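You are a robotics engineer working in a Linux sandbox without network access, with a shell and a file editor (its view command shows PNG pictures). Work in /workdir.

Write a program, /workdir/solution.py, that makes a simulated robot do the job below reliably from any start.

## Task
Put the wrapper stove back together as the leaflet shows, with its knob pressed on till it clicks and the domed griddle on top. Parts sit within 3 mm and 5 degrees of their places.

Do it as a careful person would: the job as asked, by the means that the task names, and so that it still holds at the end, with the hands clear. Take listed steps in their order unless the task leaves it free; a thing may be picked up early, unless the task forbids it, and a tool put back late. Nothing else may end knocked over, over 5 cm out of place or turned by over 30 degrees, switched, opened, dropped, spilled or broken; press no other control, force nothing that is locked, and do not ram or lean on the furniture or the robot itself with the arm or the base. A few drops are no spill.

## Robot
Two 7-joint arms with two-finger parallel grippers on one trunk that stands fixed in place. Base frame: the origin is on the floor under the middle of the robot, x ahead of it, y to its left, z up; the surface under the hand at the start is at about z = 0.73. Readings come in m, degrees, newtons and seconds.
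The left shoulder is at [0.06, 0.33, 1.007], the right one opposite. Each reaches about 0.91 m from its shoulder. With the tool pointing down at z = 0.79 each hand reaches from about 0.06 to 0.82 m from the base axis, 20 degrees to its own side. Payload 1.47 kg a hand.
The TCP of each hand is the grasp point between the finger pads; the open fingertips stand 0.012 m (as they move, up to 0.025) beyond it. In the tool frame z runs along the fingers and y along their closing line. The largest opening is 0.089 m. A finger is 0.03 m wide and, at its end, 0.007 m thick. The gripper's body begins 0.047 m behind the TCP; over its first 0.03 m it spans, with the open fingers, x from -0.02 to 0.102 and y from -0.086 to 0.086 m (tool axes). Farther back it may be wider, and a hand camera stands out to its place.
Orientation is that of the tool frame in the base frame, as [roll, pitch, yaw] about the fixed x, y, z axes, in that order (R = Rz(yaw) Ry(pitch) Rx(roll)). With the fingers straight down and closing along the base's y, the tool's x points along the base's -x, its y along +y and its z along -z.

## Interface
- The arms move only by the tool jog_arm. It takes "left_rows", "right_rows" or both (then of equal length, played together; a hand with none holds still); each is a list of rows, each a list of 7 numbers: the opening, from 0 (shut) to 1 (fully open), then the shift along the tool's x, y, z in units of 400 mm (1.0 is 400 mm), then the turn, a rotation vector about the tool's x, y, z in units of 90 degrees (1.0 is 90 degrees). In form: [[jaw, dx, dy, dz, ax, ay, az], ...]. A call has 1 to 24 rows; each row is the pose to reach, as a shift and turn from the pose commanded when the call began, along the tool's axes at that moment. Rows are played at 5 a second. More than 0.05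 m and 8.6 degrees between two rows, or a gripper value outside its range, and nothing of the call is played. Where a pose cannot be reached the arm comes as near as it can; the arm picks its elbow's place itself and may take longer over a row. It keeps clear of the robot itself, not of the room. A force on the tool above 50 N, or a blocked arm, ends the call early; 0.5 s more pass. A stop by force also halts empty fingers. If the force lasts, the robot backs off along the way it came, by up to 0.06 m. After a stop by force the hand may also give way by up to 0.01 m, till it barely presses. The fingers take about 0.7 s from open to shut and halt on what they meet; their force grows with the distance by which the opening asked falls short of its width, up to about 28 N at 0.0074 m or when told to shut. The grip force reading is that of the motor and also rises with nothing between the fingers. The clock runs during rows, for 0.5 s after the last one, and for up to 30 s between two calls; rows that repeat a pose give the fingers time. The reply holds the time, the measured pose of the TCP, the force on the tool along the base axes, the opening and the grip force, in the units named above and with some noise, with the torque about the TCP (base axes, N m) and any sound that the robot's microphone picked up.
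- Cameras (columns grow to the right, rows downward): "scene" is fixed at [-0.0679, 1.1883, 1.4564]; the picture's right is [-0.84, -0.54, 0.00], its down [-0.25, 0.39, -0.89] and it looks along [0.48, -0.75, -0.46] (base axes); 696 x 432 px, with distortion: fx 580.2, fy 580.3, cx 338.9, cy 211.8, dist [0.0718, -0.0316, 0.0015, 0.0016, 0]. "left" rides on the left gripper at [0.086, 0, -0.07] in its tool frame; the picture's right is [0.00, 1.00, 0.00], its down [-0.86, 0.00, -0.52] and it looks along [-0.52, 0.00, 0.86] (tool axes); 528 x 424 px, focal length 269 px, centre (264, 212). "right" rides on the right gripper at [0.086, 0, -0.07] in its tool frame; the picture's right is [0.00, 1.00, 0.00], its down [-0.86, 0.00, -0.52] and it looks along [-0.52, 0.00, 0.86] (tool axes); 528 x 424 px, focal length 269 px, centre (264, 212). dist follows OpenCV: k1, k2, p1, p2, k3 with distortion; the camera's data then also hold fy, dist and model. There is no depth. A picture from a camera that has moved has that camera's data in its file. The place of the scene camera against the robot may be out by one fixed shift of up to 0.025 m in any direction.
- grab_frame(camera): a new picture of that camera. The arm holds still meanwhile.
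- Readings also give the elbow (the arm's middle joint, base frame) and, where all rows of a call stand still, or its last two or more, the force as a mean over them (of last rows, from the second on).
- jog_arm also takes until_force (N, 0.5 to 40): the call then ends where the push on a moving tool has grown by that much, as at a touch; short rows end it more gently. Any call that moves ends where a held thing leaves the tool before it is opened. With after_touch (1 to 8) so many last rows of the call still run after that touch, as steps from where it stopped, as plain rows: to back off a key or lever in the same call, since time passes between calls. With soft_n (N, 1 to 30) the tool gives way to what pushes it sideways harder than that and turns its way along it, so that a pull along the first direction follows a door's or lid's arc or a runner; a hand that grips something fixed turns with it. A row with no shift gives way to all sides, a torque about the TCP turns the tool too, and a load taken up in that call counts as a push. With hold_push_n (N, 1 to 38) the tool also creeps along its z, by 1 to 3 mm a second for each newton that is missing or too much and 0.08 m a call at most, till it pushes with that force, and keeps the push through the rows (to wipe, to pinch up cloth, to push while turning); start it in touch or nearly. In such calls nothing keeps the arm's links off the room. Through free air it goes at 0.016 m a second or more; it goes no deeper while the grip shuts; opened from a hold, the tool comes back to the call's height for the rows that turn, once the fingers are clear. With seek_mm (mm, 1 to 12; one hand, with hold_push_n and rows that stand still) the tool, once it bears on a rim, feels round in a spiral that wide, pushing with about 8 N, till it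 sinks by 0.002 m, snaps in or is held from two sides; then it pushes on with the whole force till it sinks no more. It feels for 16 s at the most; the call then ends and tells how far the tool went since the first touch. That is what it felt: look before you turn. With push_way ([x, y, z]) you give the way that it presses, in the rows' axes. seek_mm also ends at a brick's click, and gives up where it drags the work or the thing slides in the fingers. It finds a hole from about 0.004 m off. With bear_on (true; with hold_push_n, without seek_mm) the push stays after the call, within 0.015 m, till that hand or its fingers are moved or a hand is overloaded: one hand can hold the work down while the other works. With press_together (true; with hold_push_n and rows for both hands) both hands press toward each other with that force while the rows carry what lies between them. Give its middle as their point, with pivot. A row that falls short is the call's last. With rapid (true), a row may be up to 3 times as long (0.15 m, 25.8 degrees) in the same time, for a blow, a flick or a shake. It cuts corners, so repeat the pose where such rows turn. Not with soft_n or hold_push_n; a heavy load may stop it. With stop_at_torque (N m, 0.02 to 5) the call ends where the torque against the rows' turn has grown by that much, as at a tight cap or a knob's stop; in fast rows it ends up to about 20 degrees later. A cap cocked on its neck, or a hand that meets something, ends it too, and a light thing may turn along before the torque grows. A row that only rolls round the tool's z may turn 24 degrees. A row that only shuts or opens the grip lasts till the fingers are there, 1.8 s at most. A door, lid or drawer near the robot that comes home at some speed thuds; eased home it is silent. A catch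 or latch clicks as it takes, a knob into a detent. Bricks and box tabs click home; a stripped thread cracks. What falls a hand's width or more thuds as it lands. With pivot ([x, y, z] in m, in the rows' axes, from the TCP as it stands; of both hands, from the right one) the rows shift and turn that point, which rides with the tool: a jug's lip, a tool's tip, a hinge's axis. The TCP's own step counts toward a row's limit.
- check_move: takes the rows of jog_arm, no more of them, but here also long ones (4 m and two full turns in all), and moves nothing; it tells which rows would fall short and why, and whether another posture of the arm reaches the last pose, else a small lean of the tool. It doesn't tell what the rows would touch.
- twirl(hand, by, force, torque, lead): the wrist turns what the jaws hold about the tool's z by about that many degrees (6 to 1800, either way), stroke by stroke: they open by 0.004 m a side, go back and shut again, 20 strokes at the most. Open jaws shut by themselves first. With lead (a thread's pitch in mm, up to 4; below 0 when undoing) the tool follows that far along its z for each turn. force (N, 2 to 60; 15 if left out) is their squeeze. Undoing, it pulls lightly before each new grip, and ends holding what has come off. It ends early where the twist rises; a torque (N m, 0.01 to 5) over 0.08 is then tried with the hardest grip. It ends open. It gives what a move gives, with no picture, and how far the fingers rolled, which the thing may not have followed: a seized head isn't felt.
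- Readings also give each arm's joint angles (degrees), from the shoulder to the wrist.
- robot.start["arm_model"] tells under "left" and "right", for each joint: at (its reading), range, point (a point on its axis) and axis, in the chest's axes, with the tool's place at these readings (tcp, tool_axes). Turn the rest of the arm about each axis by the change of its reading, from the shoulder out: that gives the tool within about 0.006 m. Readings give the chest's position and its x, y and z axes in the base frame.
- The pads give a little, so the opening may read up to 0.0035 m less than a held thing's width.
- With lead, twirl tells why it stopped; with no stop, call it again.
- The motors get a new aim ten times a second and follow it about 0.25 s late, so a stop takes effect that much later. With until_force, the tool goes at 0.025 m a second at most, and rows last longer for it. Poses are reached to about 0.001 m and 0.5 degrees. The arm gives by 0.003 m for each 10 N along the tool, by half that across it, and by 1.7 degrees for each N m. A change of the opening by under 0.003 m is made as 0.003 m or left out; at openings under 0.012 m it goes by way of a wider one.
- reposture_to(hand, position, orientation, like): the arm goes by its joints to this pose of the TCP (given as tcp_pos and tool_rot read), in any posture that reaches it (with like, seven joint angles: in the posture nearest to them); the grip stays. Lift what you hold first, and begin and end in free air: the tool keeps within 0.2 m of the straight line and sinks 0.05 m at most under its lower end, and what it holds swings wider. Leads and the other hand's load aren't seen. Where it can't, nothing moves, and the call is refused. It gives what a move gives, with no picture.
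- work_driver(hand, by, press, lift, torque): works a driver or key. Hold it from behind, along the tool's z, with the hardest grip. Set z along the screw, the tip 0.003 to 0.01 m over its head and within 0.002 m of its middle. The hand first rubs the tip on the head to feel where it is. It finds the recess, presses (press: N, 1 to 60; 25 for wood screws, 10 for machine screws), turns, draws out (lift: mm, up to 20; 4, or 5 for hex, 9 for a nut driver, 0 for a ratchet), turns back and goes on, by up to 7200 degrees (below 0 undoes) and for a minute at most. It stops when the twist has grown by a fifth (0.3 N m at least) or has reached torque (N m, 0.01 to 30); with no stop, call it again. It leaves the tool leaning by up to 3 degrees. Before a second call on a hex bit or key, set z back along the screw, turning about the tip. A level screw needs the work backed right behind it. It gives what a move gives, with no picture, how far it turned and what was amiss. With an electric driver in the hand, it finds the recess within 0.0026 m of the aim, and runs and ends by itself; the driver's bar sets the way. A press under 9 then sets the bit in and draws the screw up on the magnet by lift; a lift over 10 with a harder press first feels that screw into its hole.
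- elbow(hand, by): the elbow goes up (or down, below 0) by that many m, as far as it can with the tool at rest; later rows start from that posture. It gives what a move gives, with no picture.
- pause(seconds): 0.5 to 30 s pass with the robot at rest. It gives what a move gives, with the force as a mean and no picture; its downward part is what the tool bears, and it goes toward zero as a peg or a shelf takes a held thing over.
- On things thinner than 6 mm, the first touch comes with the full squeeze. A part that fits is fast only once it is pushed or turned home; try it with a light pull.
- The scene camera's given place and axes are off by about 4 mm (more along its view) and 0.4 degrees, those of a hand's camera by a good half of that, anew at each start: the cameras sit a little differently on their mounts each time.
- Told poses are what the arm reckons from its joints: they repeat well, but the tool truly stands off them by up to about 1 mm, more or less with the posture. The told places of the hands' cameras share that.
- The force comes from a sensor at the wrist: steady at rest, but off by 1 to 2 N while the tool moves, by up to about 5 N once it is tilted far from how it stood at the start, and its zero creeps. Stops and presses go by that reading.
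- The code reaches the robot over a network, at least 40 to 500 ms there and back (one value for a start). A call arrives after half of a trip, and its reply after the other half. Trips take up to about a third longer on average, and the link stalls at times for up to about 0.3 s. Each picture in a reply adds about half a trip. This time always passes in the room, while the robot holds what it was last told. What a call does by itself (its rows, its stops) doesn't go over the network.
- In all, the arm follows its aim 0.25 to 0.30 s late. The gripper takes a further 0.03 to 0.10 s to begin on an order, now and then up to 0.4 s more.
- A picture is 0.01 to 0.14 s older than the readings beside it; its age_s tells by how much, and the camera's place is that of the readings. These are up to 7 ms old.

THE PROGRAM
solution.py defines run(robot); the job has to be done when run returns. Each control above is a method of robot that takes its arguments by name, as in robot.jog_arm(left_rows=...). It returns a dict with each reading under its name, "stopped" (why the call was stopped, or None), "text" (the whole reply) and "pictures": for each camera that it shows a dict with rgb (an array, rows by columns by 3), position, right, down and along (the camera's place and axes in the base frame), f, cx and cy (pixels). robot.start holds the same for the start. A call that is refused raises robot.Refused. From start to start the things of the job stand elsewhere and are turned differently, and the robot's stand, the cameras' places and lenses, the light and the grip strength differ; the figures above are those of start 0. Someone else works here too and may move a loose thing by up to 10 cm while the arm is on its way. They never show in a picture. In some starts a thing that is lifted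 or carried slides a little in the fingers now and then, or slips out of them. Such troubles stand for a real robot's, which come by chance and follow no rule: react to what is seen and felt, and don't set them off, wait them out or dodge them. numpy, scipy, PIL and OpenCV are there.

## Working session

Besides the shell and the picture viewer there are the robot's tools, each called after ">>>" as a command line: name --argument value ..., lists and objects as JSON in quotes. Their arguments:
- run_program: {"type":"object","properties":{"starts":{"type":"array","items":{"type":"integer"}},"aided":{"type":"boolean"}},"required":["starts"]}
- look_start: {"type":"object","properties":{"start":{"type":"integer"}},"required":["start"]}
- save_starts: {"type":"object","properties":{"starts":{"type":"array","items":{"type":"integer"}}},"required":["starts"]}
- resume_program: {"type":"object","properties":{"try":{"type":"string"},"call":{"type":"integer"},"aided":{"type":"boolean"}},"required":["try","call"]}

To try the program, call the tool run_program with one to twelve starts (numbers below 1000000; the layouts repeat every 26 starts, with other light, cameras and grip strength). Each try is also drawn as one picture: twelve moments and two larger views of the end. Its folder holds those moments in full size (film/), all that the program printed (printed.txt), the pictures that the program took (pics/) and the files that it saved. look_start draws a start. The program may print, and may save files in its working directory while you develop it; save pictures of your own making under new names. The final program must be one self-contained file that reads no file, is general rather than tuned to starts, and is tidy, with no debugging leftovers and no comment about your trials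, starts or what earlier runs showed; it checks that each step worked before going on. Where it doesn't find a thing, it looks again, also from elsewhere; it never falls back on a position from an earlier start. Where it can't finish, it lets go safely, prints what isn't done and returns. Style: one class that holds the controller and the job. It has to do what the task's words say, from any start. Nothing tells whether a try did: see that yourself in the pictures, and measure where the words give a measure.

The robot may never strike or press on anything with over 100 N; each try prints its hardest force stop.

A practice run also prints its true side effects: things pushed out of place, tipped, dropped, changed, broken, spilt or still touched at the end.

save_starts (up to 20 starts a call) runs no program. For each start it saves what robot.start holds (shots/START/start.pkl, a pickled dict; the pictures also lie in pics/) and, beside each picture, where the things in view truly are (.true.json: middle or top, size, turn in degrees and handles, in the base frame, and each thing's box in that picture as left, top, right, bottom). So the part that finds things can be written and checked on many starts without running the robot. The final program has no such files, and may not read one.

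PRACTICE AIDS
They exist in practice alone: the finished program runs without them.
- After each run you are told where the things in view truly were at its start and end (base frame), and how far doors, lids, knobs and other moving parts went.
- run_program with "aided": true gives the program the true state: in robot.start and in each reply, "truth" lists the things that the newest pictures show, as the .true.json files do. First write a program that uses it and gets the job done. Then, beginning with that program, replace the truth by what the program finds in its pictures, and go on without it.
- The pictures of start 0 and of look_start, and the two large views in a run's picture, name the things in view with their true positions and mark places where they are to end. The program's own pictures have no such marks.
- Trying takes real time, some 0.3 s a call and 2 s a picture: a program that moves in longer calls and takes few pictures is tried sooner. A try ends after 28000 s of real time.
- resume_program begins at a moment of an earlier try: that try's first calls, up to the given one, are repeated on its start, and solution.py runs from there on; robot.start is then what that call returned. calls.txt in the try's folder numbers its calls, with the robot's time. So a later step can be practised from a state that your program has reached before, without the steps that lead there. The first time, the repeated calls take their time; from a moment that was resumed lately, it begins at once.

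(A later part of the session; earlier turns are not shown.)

```bash
cd /workdir; mkdir -p dev; cat > dev/tab.py <<'E'
import json,glob,pickle
import numpy as np
T={}
for s in range(40):
    th={}
    for c in ('scene','left','right'):
        for t in json.load(open(f'shots/{s}/pics/000_{c}.true.json'))['things']: th[t['name']]=t
    T[s]=th
names=sorted({n for s in T for n in T[s]})
print(names)
for n in names:
    print('==',n)
    for s in range(28):
        if n in T[s]:
            t=T[s][n]; print(s,t['centre'],t['size'],t['yaw'],t['tilt'],t['foot_top_z'],{k:v for k,v in t.items() if k not in('name','centre','size','yaw','tilt','foot_top_z','box')} or '')
E
python3 dev/tab.py
```

```text
['brass flame ring', 'burner cap', 'burner head', 'domed wrapper griddle', 'drip dish', 'gas knob', 'pan support', 'red wind guard', 'stove body', 'white prep board']
== brass flame ring
0 [0.441, -0.079, 0.743] [0.052, 0.052, 0.011] -159.0 0 [0.738, 0.749] 
1 [0.498, -0.151, 0.743] [0.052, 0.052, 0.011] 76.0 0 [0.738, 0.749] 
2 [0.565, -0.248, 0.743] [0.052, 0.052, 0.011] -90.0 0 [0.738, 0.749] 
3 [0.615, -0.148, 0.743] [0.052, 0.052, 0.011] -90.0 0 [0.738, 0.749] 
4 [0.598, -0.271, 0.743] [0.052, 0.052, 0.011] -9.0 0 [0.738, 0.749] 
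5 [0.557, -0.391, 0.743] [0.052, 0.052, 0.011] -74.0 0 [0.738, 0.749] 
6 [0.38, -0.192, 0.743] [0.052, 0.052, 0.011] -62.0 0 [0.738, 0.749] 
7 [0.421, -0.115, 0.743] [0.052, 0.052, 0.011] -130.0 16 [0.727, 0.758] 
8 [0.418, -0.184, 0.742] [0.052, 0.052, 0.011] 108.0 15 [0.728, 0.755] 
9 [0.652, -0.272, 0.743] [0.052, 0.052, 0.011] 78.0 0 [0.738, 0.749] 
10 [0.433, -0.24, 0.743] [0.052, 0.052, 0.011] -53.0 0 [0.738, 0.749] 
11 [0.517, -0.18, 0.743] [0.052, 0.052, 0.011] -92.0 0 [0.738, 0.749] 
12 [0.609, -0.265, 0.743] [0.052, 0.052, 0.011] -1.0 0 [0.738, 0.749] 
13 [0.599, -0.336, 0.743] [0.052, 0.052, 0.011] 42.0 0 [0.738, 0.749] 
14 [0.472, -0.183, 0.743] [0.052, 0.052, 0.011] 154.0 17 [0.727, 0.758] 
15 [0.679, -0.163, 0.743] [0.052, 0.052, 0.011] 177.0 0 [0.738, 0.749] 
16 [0.668, -0.417, 0.743] [0.052, 0.052, 0.011] -81.0 0 [0.738, 0.749] 
17 [0.552, -0.237, 0.743] [0.052, 0.052, 0.011] 13.0 0 [0.738, 0.749] 
18 [0.617, -0.295, 0.743] [0.052, 0.052, 0.011] 79.0 0 [0.738, 0.749] 
19 [0.72, -0.289, 0.743] [0.052, 0.052, 0.011] 19.0 0 [0.738, 0.749] 
20 [0.676, -0.232, 0.743] [0.052, 0.052, 0.011] -64.0 0 [0.738, 0.749] 
21 [0.382, -0.336, 0.743] [0.052, 0.052, 0.011] -65.0 0 [0.738, 0.749] 
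22 [0.503, -0.101, 0.743] [0.052, 0.052, 0.011] 7.0 0 [0.738, 0.749] 
23 [0.427, -0.061, 0.743] [0.052, 0.052, 0.011] 129.0 0 [0.738, 0.749] 
24 [0.645, -0.282, 0.743] [0.052, 0.052, 0.011] 64.0 0 [0.738, 0.749] 
25 [0.603, -0.19, 0.743] [0.052, 0.052, 0.011] 38.0 0 [0.738, 0.749] 
26 [0.441, -0.079, 0.743] [0.052, 0.052, 0.011] -159.0 0 [0.738, 0.749] 
27 [0.498, -0.151, 0.743] [0.052, 0.052, 0.011] 76.0 0 [0.738, 0.749] 
== burner cap
0 [0.508, -0.328, 0.746] [0.038, 0.038, 0.016] 96.0 0 [0.738, 0.754] 
1 [0.482, -0.42, 0.746] [0.038, 0.038, 0.016] 118.0 0 [0.738, 0.754] 
2 [0.423, -0.268, 0.746] [0.038, 0.038, 0.016] -58.0 0 [0.738, 0.754] 
3 [0.418, -0.143, 0.744] [0.038, 0.038, 0.016] 82.0 20 [0.729, 0.759] 
4 [0.624, -0.36, 0.746] [0.038, 0.038, 0.016] -89.0 0 [0.738, 0.754] 
5 [0.383, -0.352, 0.746] [0.038, 0.038, 0.016] 150.0 0 [0.738, 0.754] 
6 [0.557, -0.185, 0.746] [0.038, 0.038, 0.016] 102.0 0 [0.738, 0.754] 
7 [0.437, -0.372, 0.746] [0.038, 0.038, 0.016] 34.0 0 [0.738, 0.754] 
8 [0.421, -0.107, 0.745] [0.038, 0.038, 0.016] 177.0 24 [0.73, 0.761] 
9 [0.483, -0.225, 0.746] [0.038, 0.038, 0.016] -97.0 0 [0.738, 0.754] 
10 [0.527, -0.258, 0.746] [0.038, 0.038, 0.016] -90.0 0 [0.738, 0.754] 
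11 [0.569, -0.366, 0.746] [0.038, 0.038, 0.016] -14.0 0 [0.738, 0.754] 
12 [0.434, -0.394, 0.746] [0.038, 0.038, 0.016] -19.0 0 [0.738, 0.754] 
13 [0.436, -0.063, 0.746] [0.038, 0.038, 0.016] 29.0 0 [0.738, 0.754] 
14 [0.508, -0.097, 0.746] [0.038, 0.038, 0.016] 24.0 0 [0.738, 0.754] 
15 [0.478, -0.04, 0.746] [0.038, 0.038, 0.016] -177.0 0 [0.738, 0.754] 
16 [0.448, -0.279, 0.746] [0.038, 0.038, 0.016] -1.0 0 [0.738, 0.754] 
17 [0.655, -0.245, 0.746] [0.038, 0.038, 0.016] -156.0 0 [0.738, 0.754] 
18 [0.418, -0.096, 0.744] [0.038, 0.038, 0.016] 88.0 20 [0.73, 0.759] 
19 [0.502, -0.019, 0.746] [0.038, 0.038, 0.016] -130.0 0 [0.738, 0.754] 
20 [0.471, -0.329, 0.745] [0.038, 0.038, 0.016] -172.0 25 [0.729, 0.762] 
21 [0.385, -0.185, 0.746] [0.038, 0.038, 0.016] -55.0 0 [0.738, 0.754] 
22 [0.518, -0.327, 0.746] [0.038, 0.038, 0.016] -156.0 0 [0.738, 0.754] 
23 [0.593, -0.245, 0.746] [0.038, 0.038, 0.016] 152.0 0 [0.738, 0.754] 
24 [0.535, -0.298, 0.746] [0.038, 0.038, 0.016] 66.0 0 [0.738, 0.754] 
25 [0.487, -0.18, 0.746] [0.038, 0.038, 0.016] 120.0 0 [0.738, 0.754] 
26 [0.508, -0.328, 0.746] [0.038, 0.038, 0.016] 96.0 0 [0.738, 0.754] 
27 [0.482, -0.42, 0.746] [0.038, 0.038, 0.016] 118.0 0 [0.738, 0.754] 
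== burner head
0 [0.61, -0.163, 0.761] [0.048, 0.063, 0.046] 111.0 0 [0.738, 0.784] 
1 [0.596, -0.325, 0.761] [0.048, 0.063, 0.046] -64.0 0 [0.738, 0.784] 
2 [0.37, -0.1, 0.761] [0.048, 0.063, 0.046] -67.0 0 [0.738, 0.784] 
3 [0.73, -0.169, 0.761] [0.048, 0.063, 0.046] 179.0 0 [0.738, 0.784] 
4 [0.703, -0.298, 0.761] [0.048, 0.063, 0.046] -90.0 0 [0.738, 0.784] 
5 [0.638, -0.4, 0.761] [0.048, 0.063, 0.046] -179.0 0 [0.738, 0.784] 
6 [0.634, -0.206, 0.761] [0.048, 0.063, 0.046] 142.0 0 [0.738, 0.784] 
7 [0.696, -0.303, 0.761] [0.048, 0.063, 0.046] 174.0 0 [0.738, 0.784] 
8 [0.73, -0.224, 0.761] [0.048, 0.063, 0.046] 6.0 0 [0.738, 0.784] 
9 [0.753, -0.298, 0.761] [0.048, 0.063, 0.046] -90.0 0 [0.738, 0.784] 
10 [0.715, -0.276, 0.761] [0.048, 0.063, 0.046] -142.0 0 [0.738, 0.784] 
11 [0.78, -0.188, 0.761] [0.048, 0.063, 0.046] -2.0 0 [0.738, 0.784] 
12 [0.703, -0.298, 0.761] [0.048, 0.063, 0.046] -90.0 0 [0.738, 0.784] 
13 [0.462, -0.511, 0.761] [0.048, 0.063, 0.046] 104.0 0 [0.738, 0.784] 
14 [0.518, -0.404, 0.761] [0.048, 0.063, 0.046] 91.0 0 [0.738, 0.784] 
15 [0.753, -0.198, 0.761] [0.048, 0.063, 0.046] -90.0 0 [0.738, 0.784] 
16 [0.4, -0.219, 0.761] [0.048, 0.063, 0.046] -88.0 0 [0.738, 0.784] 
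17 [0.399, -0.141, 0.761] [0.048, 0.063, 0.046] -169.0 0 [0.738, 0.784] 
18 [0.723, -0.233, 0.761] [0.048, 0.063, 0.046] -52.0 0 [0.738, 0.784] 
19 [0.543, -0.297, 0.761] [0.048, 0.063, 0.046] 34.0 0 [0.738, 0.784] 
20 [0.781, -0.246, 0.761] [0.048, 0.063, 0.046] -114.0 0 [0.738, 0.784] 
21 [0.597, -0.335, 0.761] [0.048, 0.063, 0.046] 49.0 0 [0.738, 0.784] 
22 [0.753, -0.298, 0.761] [0.048, 0.063, 0.046] -90.0 0 [0.738, 0.784] 
23 [0.718, -0.242, 0.761] [0.048, 0.063, 0.046] -150.0 0 [0.738, 0.784] 
24 [0.458, -0.271, 0.761] [0.048, 0.063, 0.046] 79.0 0 [0.738, 0.784] 
25 [0.703, -0.198, 0.761] [0.048, 0.063, 0.046] -90.0 0 [0.738, 0.784] 
26 [0.61, -0.163, 0.761] [0.048, 0.063, 0.046] 111.0 0 [0.738, 0.784] 
27 [0.596, -0.325, 0.761] [0.048, 0.063, 0.046] -64.0 0 [0.738, 0.784] 
== domed wrapper griddle
0 [0.696, -0.371, 0.753] [0.275, 0.17, 0.028] -173.0 4 [0.727, 0.778] 
1 [0.682, -0.554, 0.752] [0.275, 0.17, 0.028] -113.0 0 [0.738, 0.766] 
2 [0.609, -0.453, 0.752] [0.275, 0.17, 0.028] -9.0 0 [0.738, 0.766] 
3 [0.685, -0.346, 0.752] [0.275, 0.17, 0.028] 14.0 0 [0.738, 0.766] 
4 [0.619, -0.519, 0.752] [0.275, 0.17, 0.028] -164.0 0 [0.738, 0.766] 
5 [0.58, -0.582, 0.752] [0.275, 0.17, 0.028] -14.0 0 [0.738, 0.766] 
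6 [0.567, -0.358, 0.752] [0.275, 0.17, 0.028] 180.0 0 [0.738, 0.766] 
7 [0.688, -0.524, 0.752] [0.275, 0.17, 0.028] -41.0 0 [0.738, 0.766] 
8 [0.736, -0.461, 0.747] [0.275, 0.17, 0.028] -38.0 5 [0.718, 0.776] 
9 [0.681, -0.488, 0.752] [0.275, 0.17, 0.028] 82.0 0 [0.738, 0.766] 
10 [0.656, -0.515, 0.752] [0.275, 0.17, 0.028] 94.0 0 [0.738, 0.766] 
11 [0.744, -0.331, 0.752] [0.275, 0.17, 0.028] -1.0 0 [0.738, 0.766] 
12 [0.667, -0.549, 0.752] [0.275, 0.17, 0.028] -150.0 5 [0.729, 0.774] 
13 [0.746, -0.559, 0.751] [0.275, 0.17, 0.028] 41.0 4 [0.729, 0.774] 
14 [0.761, -0.533, 0.752] [0.275, 0.17, 0.028] -52.0 0 [0.738, 0.766] 
15 [0.611, -0.4, 0.752] [0.275, 0.17, 0.028] 128.0 0 [0.738, 0.766] 
16 [0.477, -0.51, 0.752] [0.275, 0.17, 0.028] -70.0 0 [0.738, 0.766] 
17 [0.577, -0.456, 0.752] [0.275, 0.17, 0.028] -69.0 0 [0.738, 0.766] 
18 [0.644, -0.498, 0.752] [0.275, 0.17, 0.028] -105.0 0 [0.738, 0.766] 
19 [0.667, -0.458, 0.752] [0.275, 0.17, 0.028] 180.0 0 [0.738, 0.766] 
20 [0.673, -0.404, 0.752] [0.275, 0.17, 0.028] -2.0 0 [0.738, 0.766] 
21 [0.608, -0.562, 0.752] [0.275, 0.17, 0.028] 62.0 0 [0.738, 0.766] 
22 [0.742, -0.549, 0.752] [0.275, 0.17, 0.028] -57.0 0 [0.738, 0.766] 
23 [0.694, -0.461, 0.754] [0.275, 0.17, 0.028] 91.0 4 [0.728, 0.78] 
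24 [0.603, -0.495, 0.752] [0.275, 0.17, 0.028] -158.0 0 [0.738, 0.766] 
25 [0.677, -0.421, 0.752] [0.275, 0.17, 0.028] -54.0 0 [0.738, 0.766] 
26 [0.696, -0.371, 0.753] [0.275, 0.17, 0.028] -173.0 4 [0.727, 0.778] 
27 [0.682, -0.554, 0.752] [0.275, 0.17, 0.028] -113.0 0 [0.738, 0.766] 
== drip dish
0 [0.505, 0.244, 0.746] [0.136, 0.136, 0.016] -90.0 0 [0.738, 0.754] 
1 [0.555, 0.094, 0.746] [0.136, 0.136, 0.016] -90.0 0 [0.738, 0.754] 
2 [0.455, 0.144, 0.746] [0.136, 0.136, 0.016] -90.0 0 [0.738, 0.754] 
3 [0.505, 0.244, 0.746] [0.136, 0.136, 0.016] -90.0 0 [0.738, 0.754] 
4 [0.493, 0.108, 0.746] [0.136, 0.136, 0.016] 96.0 0 [0.738, 0.754] 
5 [0.574, 0.034, 0.746] [0.136, 0.136, 0.016] 175.0 0 [0.738, 0.754] 
6 [0.455, 0.194, 0.746] [0.136, 0.136, 0.016] -90.0 0 [0.738, 0.754] 
7 [0.505, 0.094, 0.746] [0.136, 0.136, 0.016] -90.0 0 [0.738, 0.754] 
8 [0.476, 0.194, 0.746] [0.136, 0.136, 0.016] -94.0 0 [0.738, 0.754] 
9 [0.555, 0.094, 0.746] [0.136, 0.136, 0.016] -90.0 0 [0.738, 0.754] 
10 [0.505, 0.094, 0.746] [0.136, 0.136, 0.016] -90.0 0 [0.738, 0.754] 
11 [0.555, 0.194, 0.746] [0.136, 0.136, 0.016] -90.0 0 [0.738, 0.754] 
12 [0.505, 0.094, 0.746] [0.136, 0.136, 0.016] -90.0 0 [0.738, 0.754] 
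13 [0.505, 0.044, 0.746] [0.136, 0.136, 0.016] -90.0 0 [0.738, 0.754] 
14 [0.555, 0.094, 0.746] [0.136, 0.136, 0.016] -90.0 0 [0.738, 0.754] 
15 [0.575, 0.204, 0.746] [0.136, 0.136, 0.016] -89.0 0 [0.738, 0.754] 
16 [0.455, 0.094, 0.746] [0.136, 0.136, 0.016] -90.0 0 [0.738, 0.754] 
17 [0.425, 0.247, 0.746] [0.136, 0.136, 0.016] -2.0 0 [0.738, 0.754] 
18 [0.505, 0.144, 0.746] [0.136, 0.136, 0.016] -90.0 0 [0.738, 0.754] 
19 [0.555, 0.094, 0.746] [0.136, 0.136, 0.016] -90.0 0 [0.738, 0.754] 
20 [0.526, 0.172, 0.746] [0.136, 0.136, 0.016] 47.0 0 [0.738, 0.754] 
21 [0.455, 0.044, 0.746] [0.136, 0.136, 0.016] -90.0 0 [0.738, 0.754] 
22 [0.555, 0.094, 0.746] [0.136, 0.136, 0.016] -90.0 0 [0.738, 0.754] 
23 [0.505, 0.144, 0.746] [0.136, 0.136, 0.016] -90.0 0 [0.738, 0.754] 
24 [0.505, 0.144, 0.746] [0.136, 0.136, 0.016] -90.0 0 [0.738, 0.754] 
25 [0.482, 0.187, 0.746] [0.136, 0.136, 0.016] -94.0 0 [0.738, 0.754] 
26 [0.505, 0.244, 0.746] [0.136, 0.136, 0.016] -90.0 0 [0.738, 0.754] 
27 [0.555, 0.094, 0.746] [0.136, 0.136, 0.016] -90.0 0 [0.738, 0.754] 
== gas knob
0 [0.464, 0.095, 0.748] [0.038, 0.038, 0.02] -29.0 0 [0.738, 0.758] 
1 [0.469, -0.244, 0.746] [0.038, 0.038, 0.02] 129.0 22 [0.727, 0.765] 
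2 [0.389, -0.183, 0.748] [0.038, 0.038, 0.02] -2.0 0 [0.738, 0.758] 
3 [0.43, -0.025, 0.748] [0.038, 0.038, 0.02] 116.0 0 [0.738, 0.758] 
4 [0.471, -0.303, 0.748] [0.038, 0.038, 0.02] 26.0 0 [0.738, 0.758] 
5 [0.385, -0.216, 0.748] [0.038, 0.038, 0.02] 0.0 0 [0.738, 0.758] 
6 [0.388, -0.051, 0.748] [0.038, 0.038, 0.02] -40.0 0 [0.738, 0.758] 
7 [0.631, -0.32, 0.748] [0.038, 0.038, 0.02] 162.0 0 [0.738, 0.758] 
8 [0.434, -0.044, 0.748] [0.038, 0.038, 0.02] -97.0 0 [0.738, 0.758] 
9 [0.535, -0.481, 0.748] [0.038, 0.038, 0.02] 71.0 0 [0.738, 0.758] 
10 [0.434, -0.38, 0.748] [0.038, 0.038, 0.02] 30.0 0 [0.738, 0.758] 
11 [0.511, -0.065, 0.748] [0.038, 0.038, 0.02] 104.0 0 [0.738, 0.758] 
12 [0.45, -0.243, 0.748] [0.038, 0.038, 0.02] -140.0 0 [0.738, 0.758] 
13 [0.436, -0.344, 0.748] [0.038, 0.038, 0.02] 2.0 0 [0.738, 0.758] 
14 [0.49, -0.293, 0.748] [0.038, 0.038, 0.02] 77.0 0 [0.738, 0.758] 
15 [0.507, -0.145, 0.748] [0.038, 0.038, 0.02] 127.0 0 [0.738, 0.758] 
16 [0.379, -0.128, 0.748] [0.038, 0.038, 0.02] -125.0 0 [0.738, 0.758] 
17 [0.368, -0.336, 0.746] [0.038, 0.038, 0.02] 151.0 21 [0.728, 0.765] 
18 [0.436, -0.215, 0.748] [0.038, 0.038, 0.02] -148.0 0 [0.738, 0.758] 
19 [0.494, -0.443, 0.748] [0.038, 0.038, 0.02] -1.0 0 [0.738, 0.758] 
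20 [0.49, -0.222, 0.748] [0.038, 0.038, 0.02] 74.0 0 [0.738, 0.758] 
21 [0.408, -0.458, 0.748] [0.038, 0.038, 0.02] 128.0 0 [0.738, 0.758] 
22 [0.503, -0.253, 0.748] [0.038, 0.038, 0.02] -68.0 0 [0.738, 0.758] 
23 [0.466, -0.182, 0.748] [0.038, 0.038, 0.02] 100.0 0 [0.738, 0.758] 
24 [0.435, -0.146, 0.748] [0.038, 0.038, 0.02] -66.0 0 [0.738, 0.758] 
25 [0.437, -0.254, 0.748] [0.038, 0.038, 0.02] 60.0 0 [0.738, 0.758] 
26 [0.464, 0.095, 0.748] [0.038, 0.038, 0.02] -29.0 0 [0.738, 0.758] 
27 [0.469, -0.244, 0.746] [0.038, 0.038, 0.02] 129.0 22 [0.727, 0.765] 
== pan support
0 [0.748, 0.416, 0.777] [0.206, 0.158, 0.078] -174.0 0 [0.738, 0.816] 
1 [0.782, 0.237, 0.777] [0.206, 0.158, 0.078] -169.0 0 [0.738, 0.816] 
2 [0.666, 0.278, 0.777] [0.206, 0.158, 0.078] -170.0 0 [0.738, 0.816] 
3 [0.675, 0.367, 0.777] [0.206, 0.158, 0.078] -90.0 0 [0.738, 0.816] 
4 [0.655, 0.322, 0.777] [0.206, 0.158, 0.078] -93.0 0 [0.738, 0.816] 
5 [0.669, 0.242, 0.776] [0.206, 0.158, 0.078] -83.0 6 [0.725, 0.828] 
6 [0.686, 0.392, 0.776] [0.206, 0.158, 0.078] -6.0 5 [0.726, 0.826] 
7 [0.738, 0.269, 0.777] [0.206, 0.158, 0.078] 39.0 0 [0.738, 0.816] 
8 [0.713, 0.339, 0.777] [0.206, 0.158, 0.078] -121.0 0 [0.738, 0.816] 
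9 [0.799, 0.245, 0.777] [0.206, 0.158, 0.078] -117.0 0 [0.738, 0.816] 
10 [0.731, 0.265, 0.777] [0.206, 0.158, 0.078] 84.0 0 [0.738, 0.816] 
11 [0.781, 0.4, 0.775] [0.206, 0.158, 0.078] 173.0 5 [0.726, 0.825] 
12 [0.713, 0.263, 0.777] [0.206, 0.158, 0.078] -108.0 0 [0.738, 0.816] 
13 [0.664, 0.258, 0.777] [0.206, 0.158, 0.078] 30.0 0 [0.738, 0.816] 
14 [0.771, 0.272, 0.777] [0.206, 0.158, 0.078] 88.0 0 [0.738, 0.816] 
15 [0.745, 0.401, 0.777] [0.206, 0.158, 0.078] 14.0 0 [0.738, 0.816] 
16 [0.684, 0.298, 0.776] [0.206, 0.158, 0.078] 26.0 4 [0.729, 0.823] 
17 [0.629, 0.243, 0.777] [0.206, 0.158, 0.078] -92.0 0 [0.738, 0.816] 
18 [0.772, 0.271, 0.777] [0.206, 0.158, 0.078] 92.0 6 [0.73, 0.823] 
19 [0.776, 0.284, 0.777] [0.206, 0.158, 0.078] -24.0 6 [0.726, 0.827] 
20 [0.8, 0.297, 0.777] [0.206, 0.158, 0.078] -65.0 0 [0.738, 0.816] 
21 [0.701, 0.202, 0.777] [0.206, 0.158, 0.078] 69.0 0 [0.738, 0.816] 
22 [0.809, 0.277, 0.776] [0.206, 0.158, 0.078] -12.0 4 [0.727, 0.824] 
23 [0.746, 0.325, 0.776] [0.206, 0.158, 0.078] 107.0 5 [0.729, 0.823] 
24 [0.751, 0.284, 0.777] [0.206, 0.158, 0.078] -9.0 0 [0.738, 0.816] 
25 [0.707, 0.379, 0.777] [0.206, 0.158, 0.078] 61.0 0 [0.738, 0.816] 
26 [0.748, 0.416, 0.777] [0.206, 0.158, 0.078] -174.0 0 [0.738, 0.816] 
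27 [0.782, 0.237, 0.777] [0.206, 0.158, 0.078] -169.0 0 [0.738, 0.816] 
== red wind guard
0 [0.453, 0.464, 0.754] [0.128, 0.128, 0.036] -112.0 5 [0.728, 0.78] 
1 [0.545, 0.288, 0.756] [0.128, 0.128, 0.036] -132.0 0 [0.738, 0.774] 
2 [0.418, 0.39, 0.754] [0.128, 0.128, 0.036] -123.0 5 [0.728, 0.78] 
3 [0.497, 0.409, 0.756] [0.128, 0.128, 0.036] -90.0 0 [0.738, 0.774] 
4 [0.477, 0.347, 0.754] [0.128, 0.128, 0.036] 100.0 5 [0.73, 0.778] 
5 [0.446, 0.27, 0.756] [0.128, 0.128, 0.036] 25.0 0 [0.738, 0.774] 
6 [0.439, 0.405, 0.756] [0.128, 0.128, 0.036] 171.0 0 [0.738, 0.774] 
7 [0.466, 0.263, 0.756] [0.128, 0.128, 0.036] -90.0 0 [0.738, 0.774] 
8 [0.482, 0.357, 0.756] [0.128, 0.128, 0.036] -176.0 0 [0.738, 0.774] 
9 [0.513, 0.319, 0.754] [0.128, 0.128, 0.036] -83.0 6 [0.728, 0.781] 
10 [0.466, 0.282, 0.756] [0.128, 0.128, 0.036] 29.0 0 [0.738, 0.774] 
11 [0.544, 0.372, 0.756] [0.128, 0.128, 0.036] 11.0 0 [0.738, 0.774] 
12 [0.497, 0.259, 0.756] [0.128, 0.128, 0.036] -90.0 0 [0.738, 0.774] 
13 [0.454, 0.194, 0.756] [0.128, 0.128, 0.036] 176.0 0 [0.738, 0.774] 
14 [0.588, 0.322, 0.756] [0.128, 0.128, 0.036] 180.0 0 [0.738, 0.774] 
15 [0.514, 0.382, 0.756] [0.128, 0.128, 0.036] 60.0 0 [0.738, 0.774] 
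16 [0.443, 0.293, 0.756] [0.128, 0.128, 0.036] 56.0 0 [0.738, 0.774] 
17 [0.456, 0.405, 0.756] [0.128, 0.128, 0.036] 86.0 0 [0.738, 0.774] 
18 [0.46, 0.32, 0.756] [0.128, 0.128, 0.036] 139.0 0 [0.738, 0.774] 
19 [0.53, 0.272, 0.756] [0.128, 0.128, 0.036] 158.0 0 [0.738, 0.774] 
20 [0.579, 0.376, 0.756] [0.128, 0.128, 0.036] 87.0 0 [0.738, 0.774] 
21 [0.414, 0.271, 0.754] [0.128, 0.128, 0.036] 157.0 6 [0.727, 0.781] 
22 [0.538, 0.251, 0.756] [0.128, 0.128, 0.036] -81.0 0 [0.738, 0.774] 
23 [0.5, 0.349, 0.756] [0.128, 0.128, 0.036] 79.0 0 [0.738, 0.774] 
24 [0.497, 0.309, 0.756] [0.128, 0.128, 0.036] -90.0 0 [0.738, 0.774] 
25 [0.458, 0.377, 0.756] [0.128, 0.128, 0.036] 2.0 0 [0.738, 0.774] 
26 [0.453, 0.464, 0.754] [0.128, 0.128, 0.036] -112.0 5 [0.728, 0.78] 
27 [0.545, 0.288, 0.756] [0.128, 0.128, 0.036] -132.0 0 [0.738, 0.774] 
== stove body
0 [0.628, 0.037, 0.788] [0.22, 0.236, 0.1] -90.0 0 [0.738, 0.838] 
1 [0.678, -0.113, 0.788] [0.22, 0.236, 0.1] -90.0 0 [0.738, 0.838] 
2 [0.578, -0.063, 0.788] [0.22, 0.236, 0.1] -90.0 0 [0.738, 0.838] 
3 [0.628, 0.037, 0.788] [0.22, 0.236, 0.1] -90.0 0 [0.738, 0.838] 
4 [0.628, -0.113, 0.788] [0.22, 0.236, 0.1] -90.0 0 [0.738, 0.838] 
5 [0.578, -0.163, 0.788] [0.22, 0.236, 0.1] -90.0 0 [0.738, 0.838] 
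6 [0.578, -0.013, 0.788] [0.22, 0.236, 0.1] -90.0 0 [0.738, 0.838] 
7 [0.628, -0.113, 0.788] [0.22, 0.236, 0.1] -90.0 0 [0.738, 0.838] 
8 [0.628, -0.013, 0.788] [0.22, 0.236, 0.1] -90.0 0 [0.738, 0.838] 
9 [0.678, -0.113, 0.788] [0.22, 0.236, 0.1] -90.0 0 [0.738, 0.838] 
10 [0.628, -0.113, 0.788] [0.22, 0.236, 0.1] -90.0 0 [0.738, 0.838] 
11 [0.678, -0.013, 0.788] [0.22, 0.236, 0.1] -90.0 0 [0.738, 0.838] 
12 [0.628, -0.113, 0.788] [0.22, 0.236, 0.1] -90.0 0 [0.738, 0.838] 
13 [0.628, -0.163, 0.788] [0.22, 0.236, 0.1] -90.0 0 [0.738, 0.838] 
15 [0.678, -0.013, 0.788] [0.22, 0.236, 0.1] -90.0 0 [0.738, 0.838] 
16 [0.578, -0.113, 0.788] [0.22, 0.236, 0.1] -90.0 0 [0.738, 0.838] 
17 [0.578, -0.013, 0.788] [0.22, 0.236, 0.1] -90.0 0 [0.738, 0.838] 
18 [0.628, -0.063, 0.788] [0.22, 0.236, 0.1] -90.0 0 [0.738, 0.838] 
19 [0.678, -0.113, 0.788] [0.22, 0.236, 0.1] -90.0 0 [0.738, 0.838] 
20 [0.678, -0.063, 0.788] [0.22, 0.236, 0.1] -90.0 0 [0.738, 0.838] 
21 [0.578, -0.163, 0.788] [0.22, 0.236, 0.1] -90.0 0 [0.738, 0.838] 
22 [0.678, -0.113, 0.788] [0.22, 0.236, 0.1] -90.0 0 [0.738, 0.838] 
23 [0.628, -0.063, 0.788] [0.22, 0.236, 0.1] -90.0 0 [0.738, 0.838] 
24 [0.628, -0.063, 0.788] [0.22, 0.236, 0.1] -90.0 0 [0.738, 0.838] 
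25 [0.628, -0.013, 0.788] [0.22, 0.236, 0.1] -90.0 0 [0.738, 0.838] 
26 [0.628, 0.037, 0.788] [0.22, 0.236, 0.1] -90.0 0 [0.738, 0.838] 
27 [0.678, -0.113, 0.788] [0.22, 0.236, 0.1] -90.0 0 [0.738, 0.838] 
== white prep board
0 [0.595, 0.037, 0.734] [0.9, 0.34, 0.008] -90.0 0 [0.73, 0.738] 
1 [0.645, -0.113, 0.734] [0.9, 0.34, 0.008] -90.0 0 [0.73, 0.738] 
2 [0.545, -0.063, 0.734] [0.9, 0.34, 0.008] -90.0 0 [0.73, 0.738] 
3 [0.595, 0.037, 0.734] [0.9, 0.34, 0.008] -90.0 0 [0.73, 0.738] 
5 [0.545, -0.163, 0.734] [0.9, 0.34, 0.008] -90.0 0 [0.73, 0.738] 
6 [0.545, -0.013, 0.734] [0.9, 0.34, 0.008] -90.0 0 [0.73, 0.738] 
7 [0.595, -0.113, 0.734] [0.9, 0.34, 0.008] -90.0 0 [0.73, 0.738] 
8 [0.595, -0.013, 0.734] [0.9, 0.34, 0.008] -90.0 0 [0.73, 0.738] 
9 [0.645, -0.113, 0.734] [0.9, 0.34, 0.008] -90.0 0 [0.73, 0.738] 
10 [0.595, -0.113, 0.734] [0.9, 0.34, 0.008] -90.0 0 [0.73, 0.738] 
11 [0.645, -0.013, 0.734] [0.9, 0.34, 0.008] -90.0 0 [0.73, 0.738] 
12 [0.595, -0.113, 0.734] [0.9, 0.34, 0.008] -90.0 0 [0.73, 0.738] 
13 [0.595, -0.163, 0.734] [0.9, 0.34, 0.008] -90.0 0 [0.73, 0.738] 
15 [0.645, -0.013, 0.734] [0.9, 0.34, 0.008] -90.0 0 [0.73, 0.738] 
16 [0.545, -0.113, 0.734] [0.9, 0.34, 0.008] -90.0 0 [0.73, 0.738] 
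17 [0.545, -0.013, 0.734] [0.9, 0.34, 0.008] -90.0 0 [0.73, 0.738] 
18 [0.595, -0.063, 0.734] [0.9, 0.34, 0.008] -90.0 0 [0.73, 0.738] 
19 [0.645, -0.113, 0.734] [0.9, 0.34, 0.008] -90.0 0 [0.73, 0.738] 
20 [0.645, -0.063, 0.734] [0.9, 0.34, 0.008] -90.0 0 [0.73, 0.738] 
21 [0.545, -0.163, 0.734] [0.9, 0.34, 0.008] -90.0 0 [0.73, 0.738] 
22 [0.645, -0.113, 0.734] [0.9, 0.34, 0.008] -90.0 0 [0.73, 0.738] 
23 [0.595, -0.063, 0.734] [0.9, 0.34, 0.008] -90.0 0 [0.73, 0.738] 
24 [0.595, -0.063, 0.734] [0.9, 0.34, 0.008] -90.0 0 [0.73, 0.738] 
25 [0.595, -0.013, 0.734] [0.9, 0.34, 0.008] -90.0 0 [0.73, 0.738] 
26 [0.595, 0.037, 0.734] [0.9, 0.34, 0.008] -90.0 0 [0.73, 0.738] 
27 [0.645, -0.113, 0.734] [0.9, 0.34, 0.008] -90.0 0 [0.73, 0.738] 
```

```bash
cd /workdir; cat > dev/mont.py <<'E'
import sys,cv2,numpy as np
def mont(files,out,cols=3,scale=1.0,labels=None):
    ims=[cv2.imread(f) if isinstance(f,str) else f for f in files]
    h=max(i.shape[0] for i in ims); w=max(i.shape[1] for i in ims)
    rows=(len(ims)+cols-1)//cols
    M=np.zeros((rows*h,cols*w,3),np.uint8)
    for k,i in enumerate(ims):
        r,c=divmod(k,cols); M[r*h:r*h+i.shape[0],c*w:c*w+i.shape[1]]=i
        lab=labels[k] if labels else (files[k][-22:] if isinstance(files[k],str) else '')
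        cv2.putText(M,lab,(c*w+4,r*h+14),cv2.FONT_HERSHEY_SIMPLEX,0.45,(0,255,0),1,cv2.LINE_AA)
    if scale!=1: M=cv2.resize(M,None,fx=scale,fy=scale,interpolation=cv2.INTER_AREA if scale<1 else cv2.INTER_CUBIC)
    cv2.imwrite(out,M)
if __name__=='__main__':
    mont(sys.argv[4:],sys.argv[1],int(sys.argv[2]),float(sys.argv[3]))
E
python3 dev/mont.py /tmp/a.png 3 0.9 shots/{2,3,4,5,6,7,8,9,10}/pics/000_scene.png
python3 dev/mont.py /tmp/b.png 4 0.9 shots/{2,3,4,5,6,7}/pics/000_{right,left}.png
```

```text
(no output)
```

View /tmp/a.png

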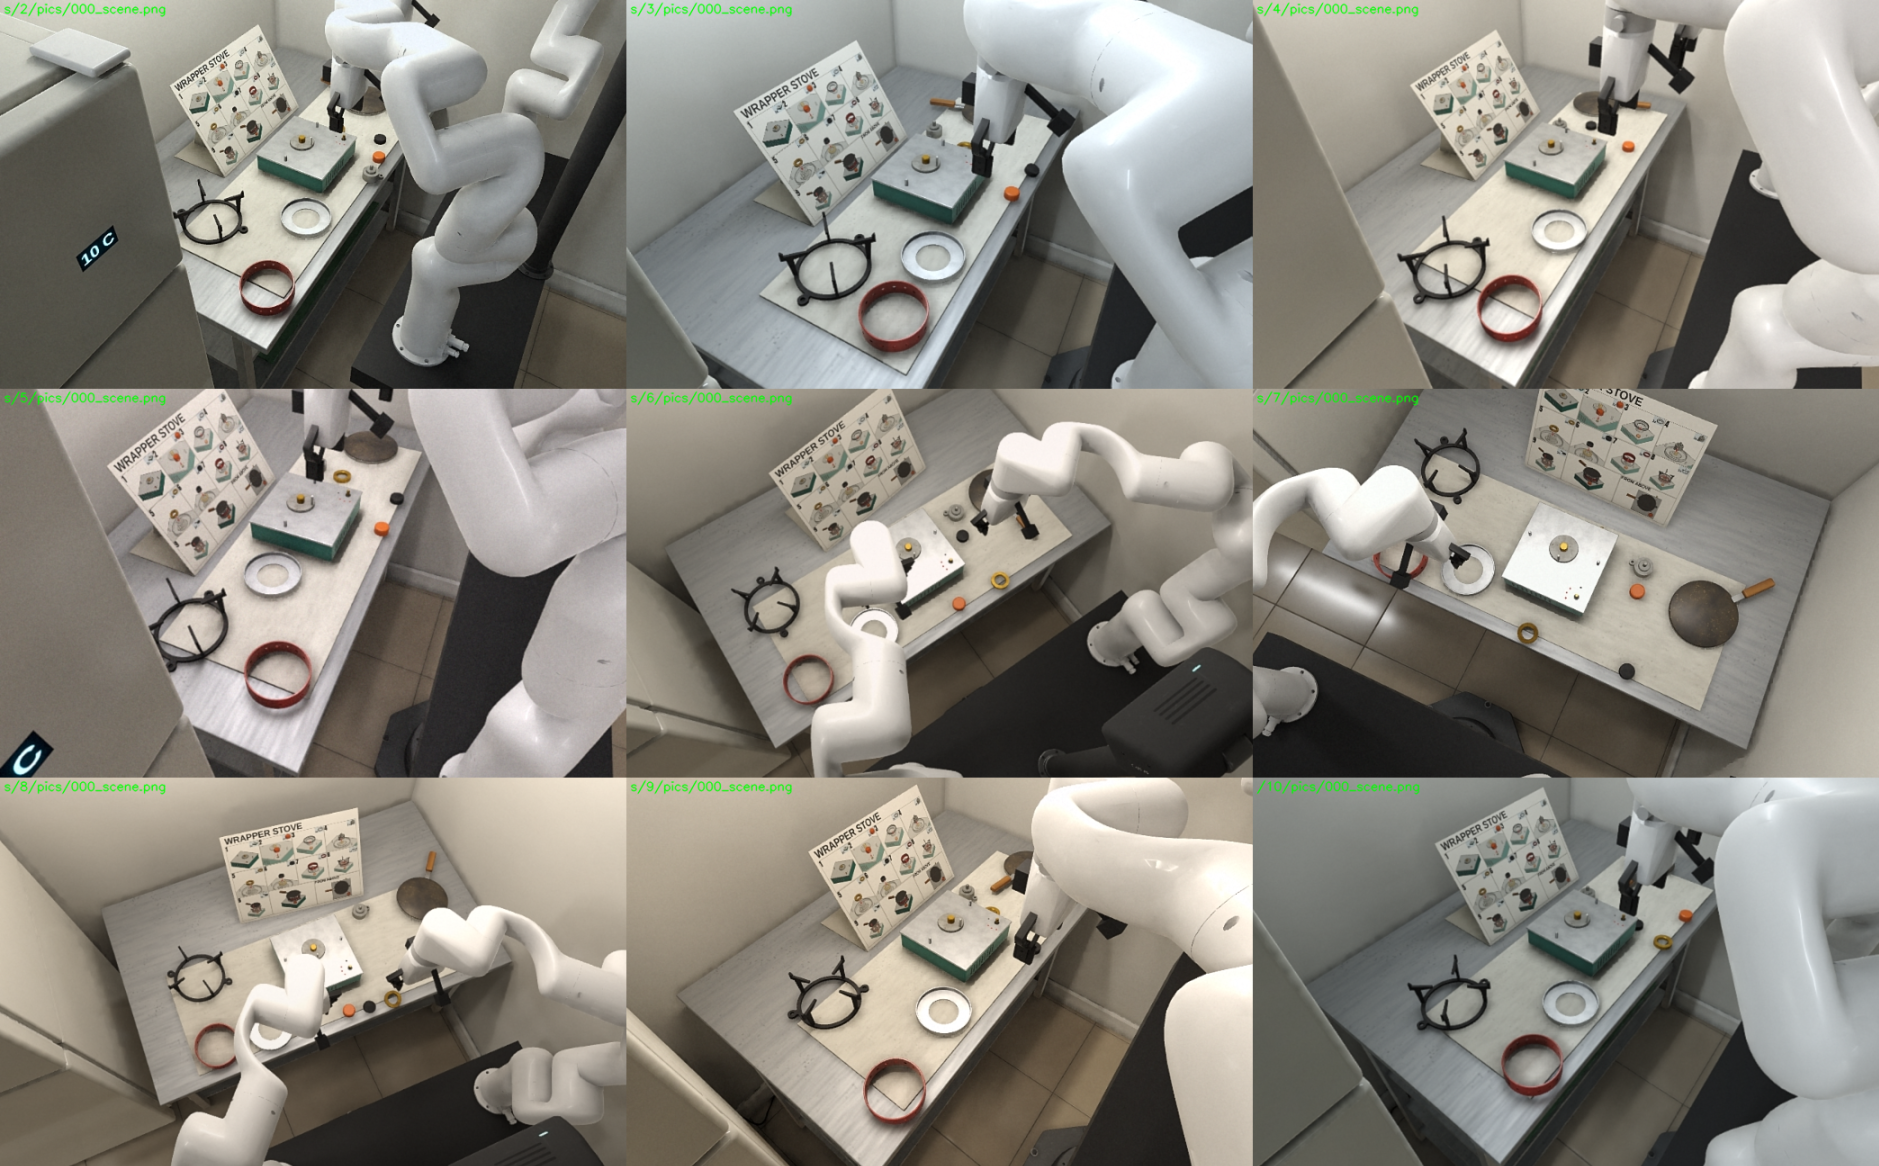

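View /tmp/b.png

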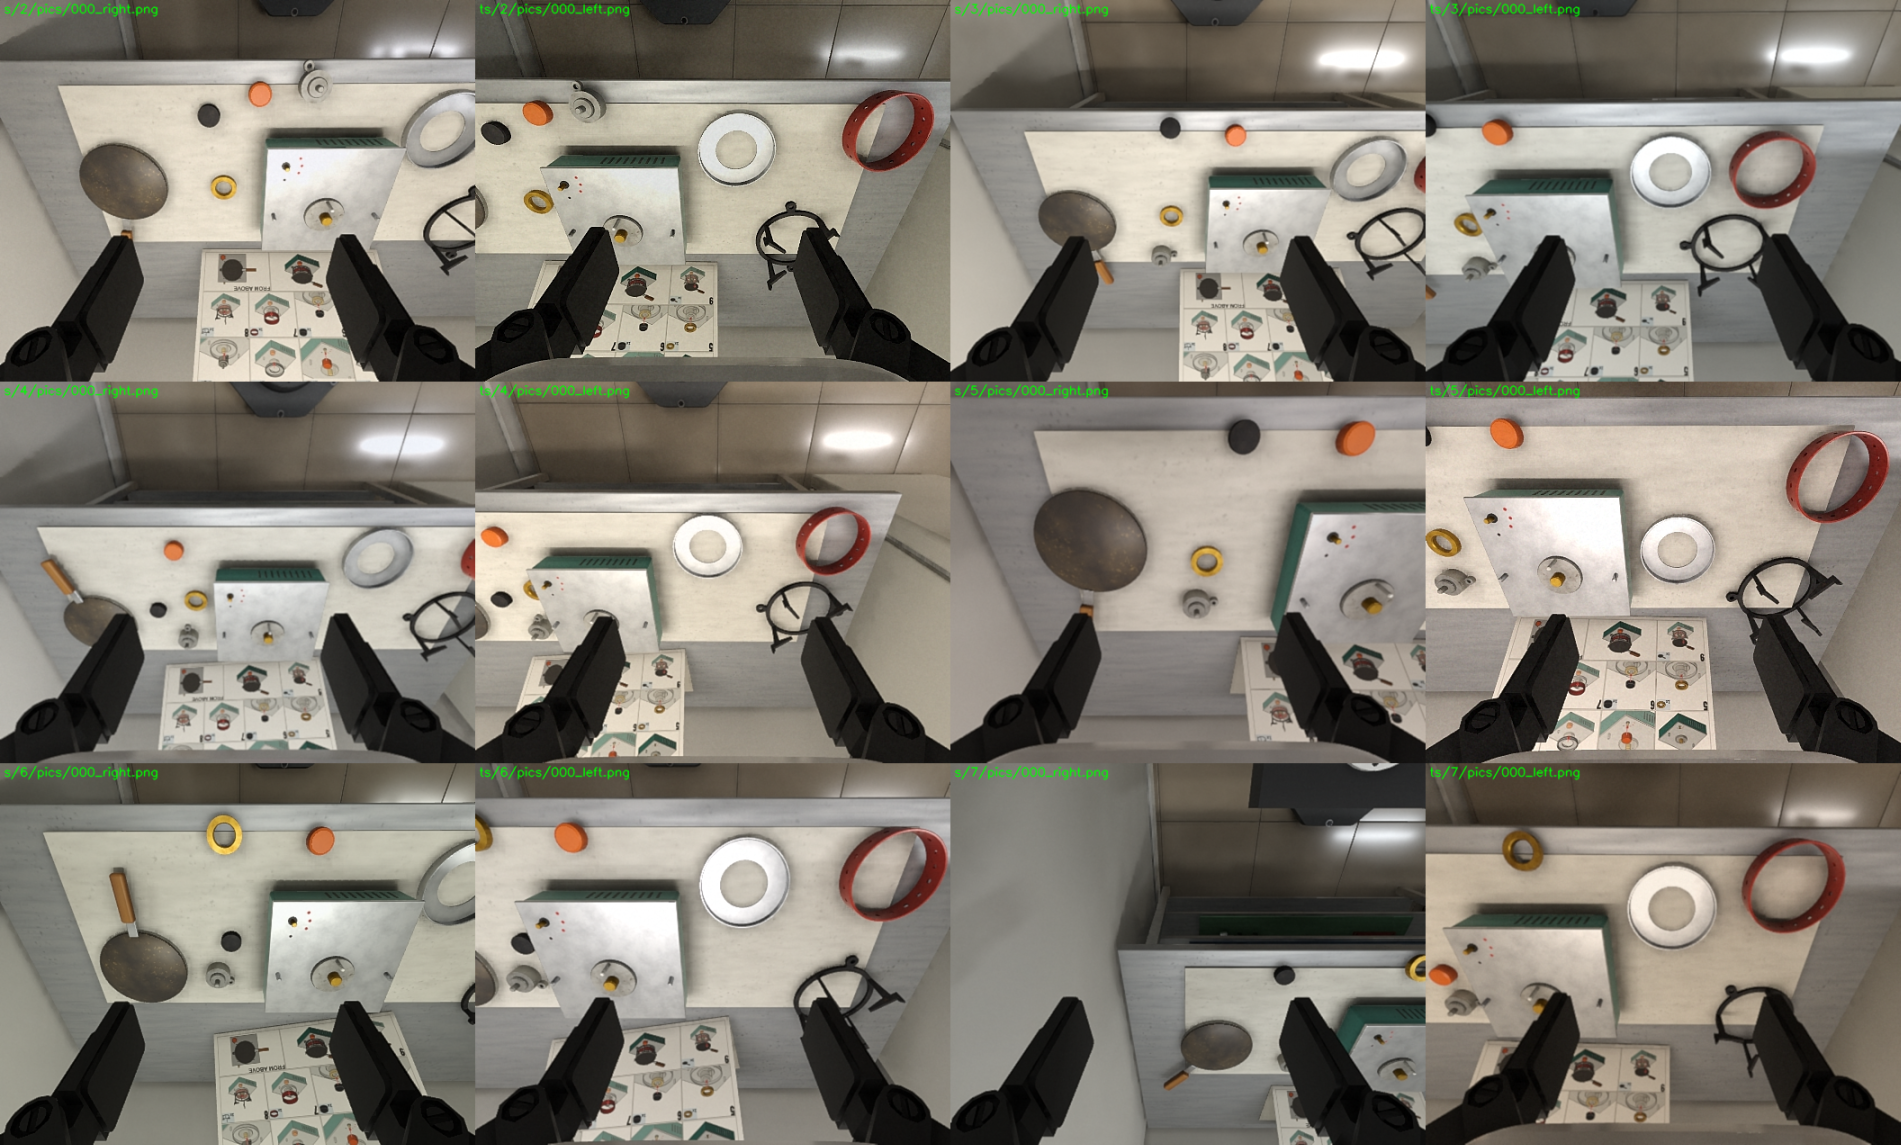

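```bash
cd /workdir; cat > dev/base.py <<'E'
import numpy as np, cv2, pickle
from scipy.spatial.transform import Rotation as Rot

CAM_AT = np.array([0.086, 0.0, -0.07])
def down(yaw=0.0, pitch=0.0, roll=0.0):
    """fingers down; yaw 0: camera on the robot's side. pitch>0 leans the fingers away from the camera side"""
    R0 = np.diag([-1.0, 1.0, -1.0])
    return Rot.from_euler('z', yaw, degrees=True).as_matrix() @ Rot.from_euler('y', -pitch, degrees=True).as_matrix() @ Rot.from_euler('x', roll, degrees=True).as_matrix() @ R0

class B:
    def __init__(s, robot):
        s.r = robot; s.last = robot.start; s.cmd = {}; s.jaw = {}; s.n = 0
        for h in ('left', 'right'):
            s.cmd[h] = s.pose(h); s.jaw[h] = min(1.0, s.last[h + '_grip_width'] / 0.089)
    def pose(s, h):
        return np.array(s.last[h + '_tcp_pos'], float), Rot.from_euler('xyz', s.last[h + '_tool_rot'], degrees=True).as_matrix()
    def truth(s):
        return {t['name']: t for t in s.last.get('truth', [])}
    def rows(s, h, p, R, jaw, step=0.04, ang=7.5):
        p0, R0 = s.cmd[h]
        d = R0.T @ (np.asarray(p) - p0); w = Rot.from_matrix(R0.T @ R).as_rotvec()
        n = int(max(1, np.ceil(np.linalg.norm(d) / step), np.ceil(np.degrees(np.linalg.norm(w)) / ang)))
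        return n, d, w
    def go(s, h, p, R=None, jaw=None, step=0.04, ang=7.5, hold=0, **kw):
        if R is None: R = s.cmd[h][1]
        if jaw is None: jaw = s.jaw[h]
        p = np.asarray(p, float)
        while True:
            n, d, w = s.rows(h, p, R, jaw, step, ang)
            m = min(n, 24 - hold)
            rows = [[jaw, *(d * k / n / 0.4), *(w * k / n / (np.pi / 2))] for k in range(1, m + 1)]
            if m == n: rows += [rows[-1]] * hold
            rows = [[float(v) for v in r] for r in rows]
            p0, R0 = s.cmd[h]
            s.last = s.r.jog_arm(**{h + '_rows': rows}, **kw)
            s.jaw[h] = jaw
            s.cmd[h] = (p0 + R0 @ d * m / n, R0 @ Rot.from_rotvec(w * m / n).as_matrix())
            pm, Rm = s.pose(h)
            if s.last['stopped'] or np.linalg.norm(pm - s.cmd[h][0]) > 0.01:
                print('STOP', h, s.last['stopped'], pm, s.cmd[h][0]); s.cmd[h] = (pm, Rm); return s.last
            if m == n: return s.last
    def shot(s, cam, name):
        r = s.r.grab_frame(camera=cam); s.last = {**s.last, **r}
        pic = r['pictures'][cam]
        pickle.dump({'pic': pic, 'rd': {k: v for k, v in r.items() if k != 'pictures'}}, open(f'v_{name}.pkl', 'wb'))
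        cv2.imwrite(f'v_{name}.png', pic['rgb'][:, :, ::-1])
        return pic
    def view(s, h, target, dist, yaw=0.0, pitch=0.0, up=0.0):
        """camera looks at target; up: degrees the target lies above the picture's middle"""
        R = down(yaw, pitch)
        a = np.radians(31.2 - up)
        along = R @ np.array([-np.sin(a), 0, np.cos(a)])
        return np.asarray(target) - along * dist - R @ CAM_AT, R
E
cat > dev/x1.py <<'E'
def run(robot):
    b = B(robot)
    T = b.truth()
    st = np.array(T['stove body']['centre'])
    b.go('right', [0.40, -0.35, 1.08], down(0))
    k = 0
    for dy, z in ((0.0, 0.88), (0.09, 0.90), (-0.09, 0.90), (0.09, 0.80), (-0.09, 0.80)):
        p, R = b.view('left', [st[0] + 0.25, st[1] + dy, z], 0.33 if dy == 0 else 0.24, 0, 25 if z > 0.85 else 10, up=15)
        print(p)
        b.go('left', p, R)
        print(b.last['text'])
        b.shot('left', f'leaf{k}'); k += 1
    b.go('left', [0.5, 0.2, 1.05], down(0))
    b.shot('scene', 'scene')
E
cat dev/base.py dev/x1.py > solution.py
```

```text
(no output)
```

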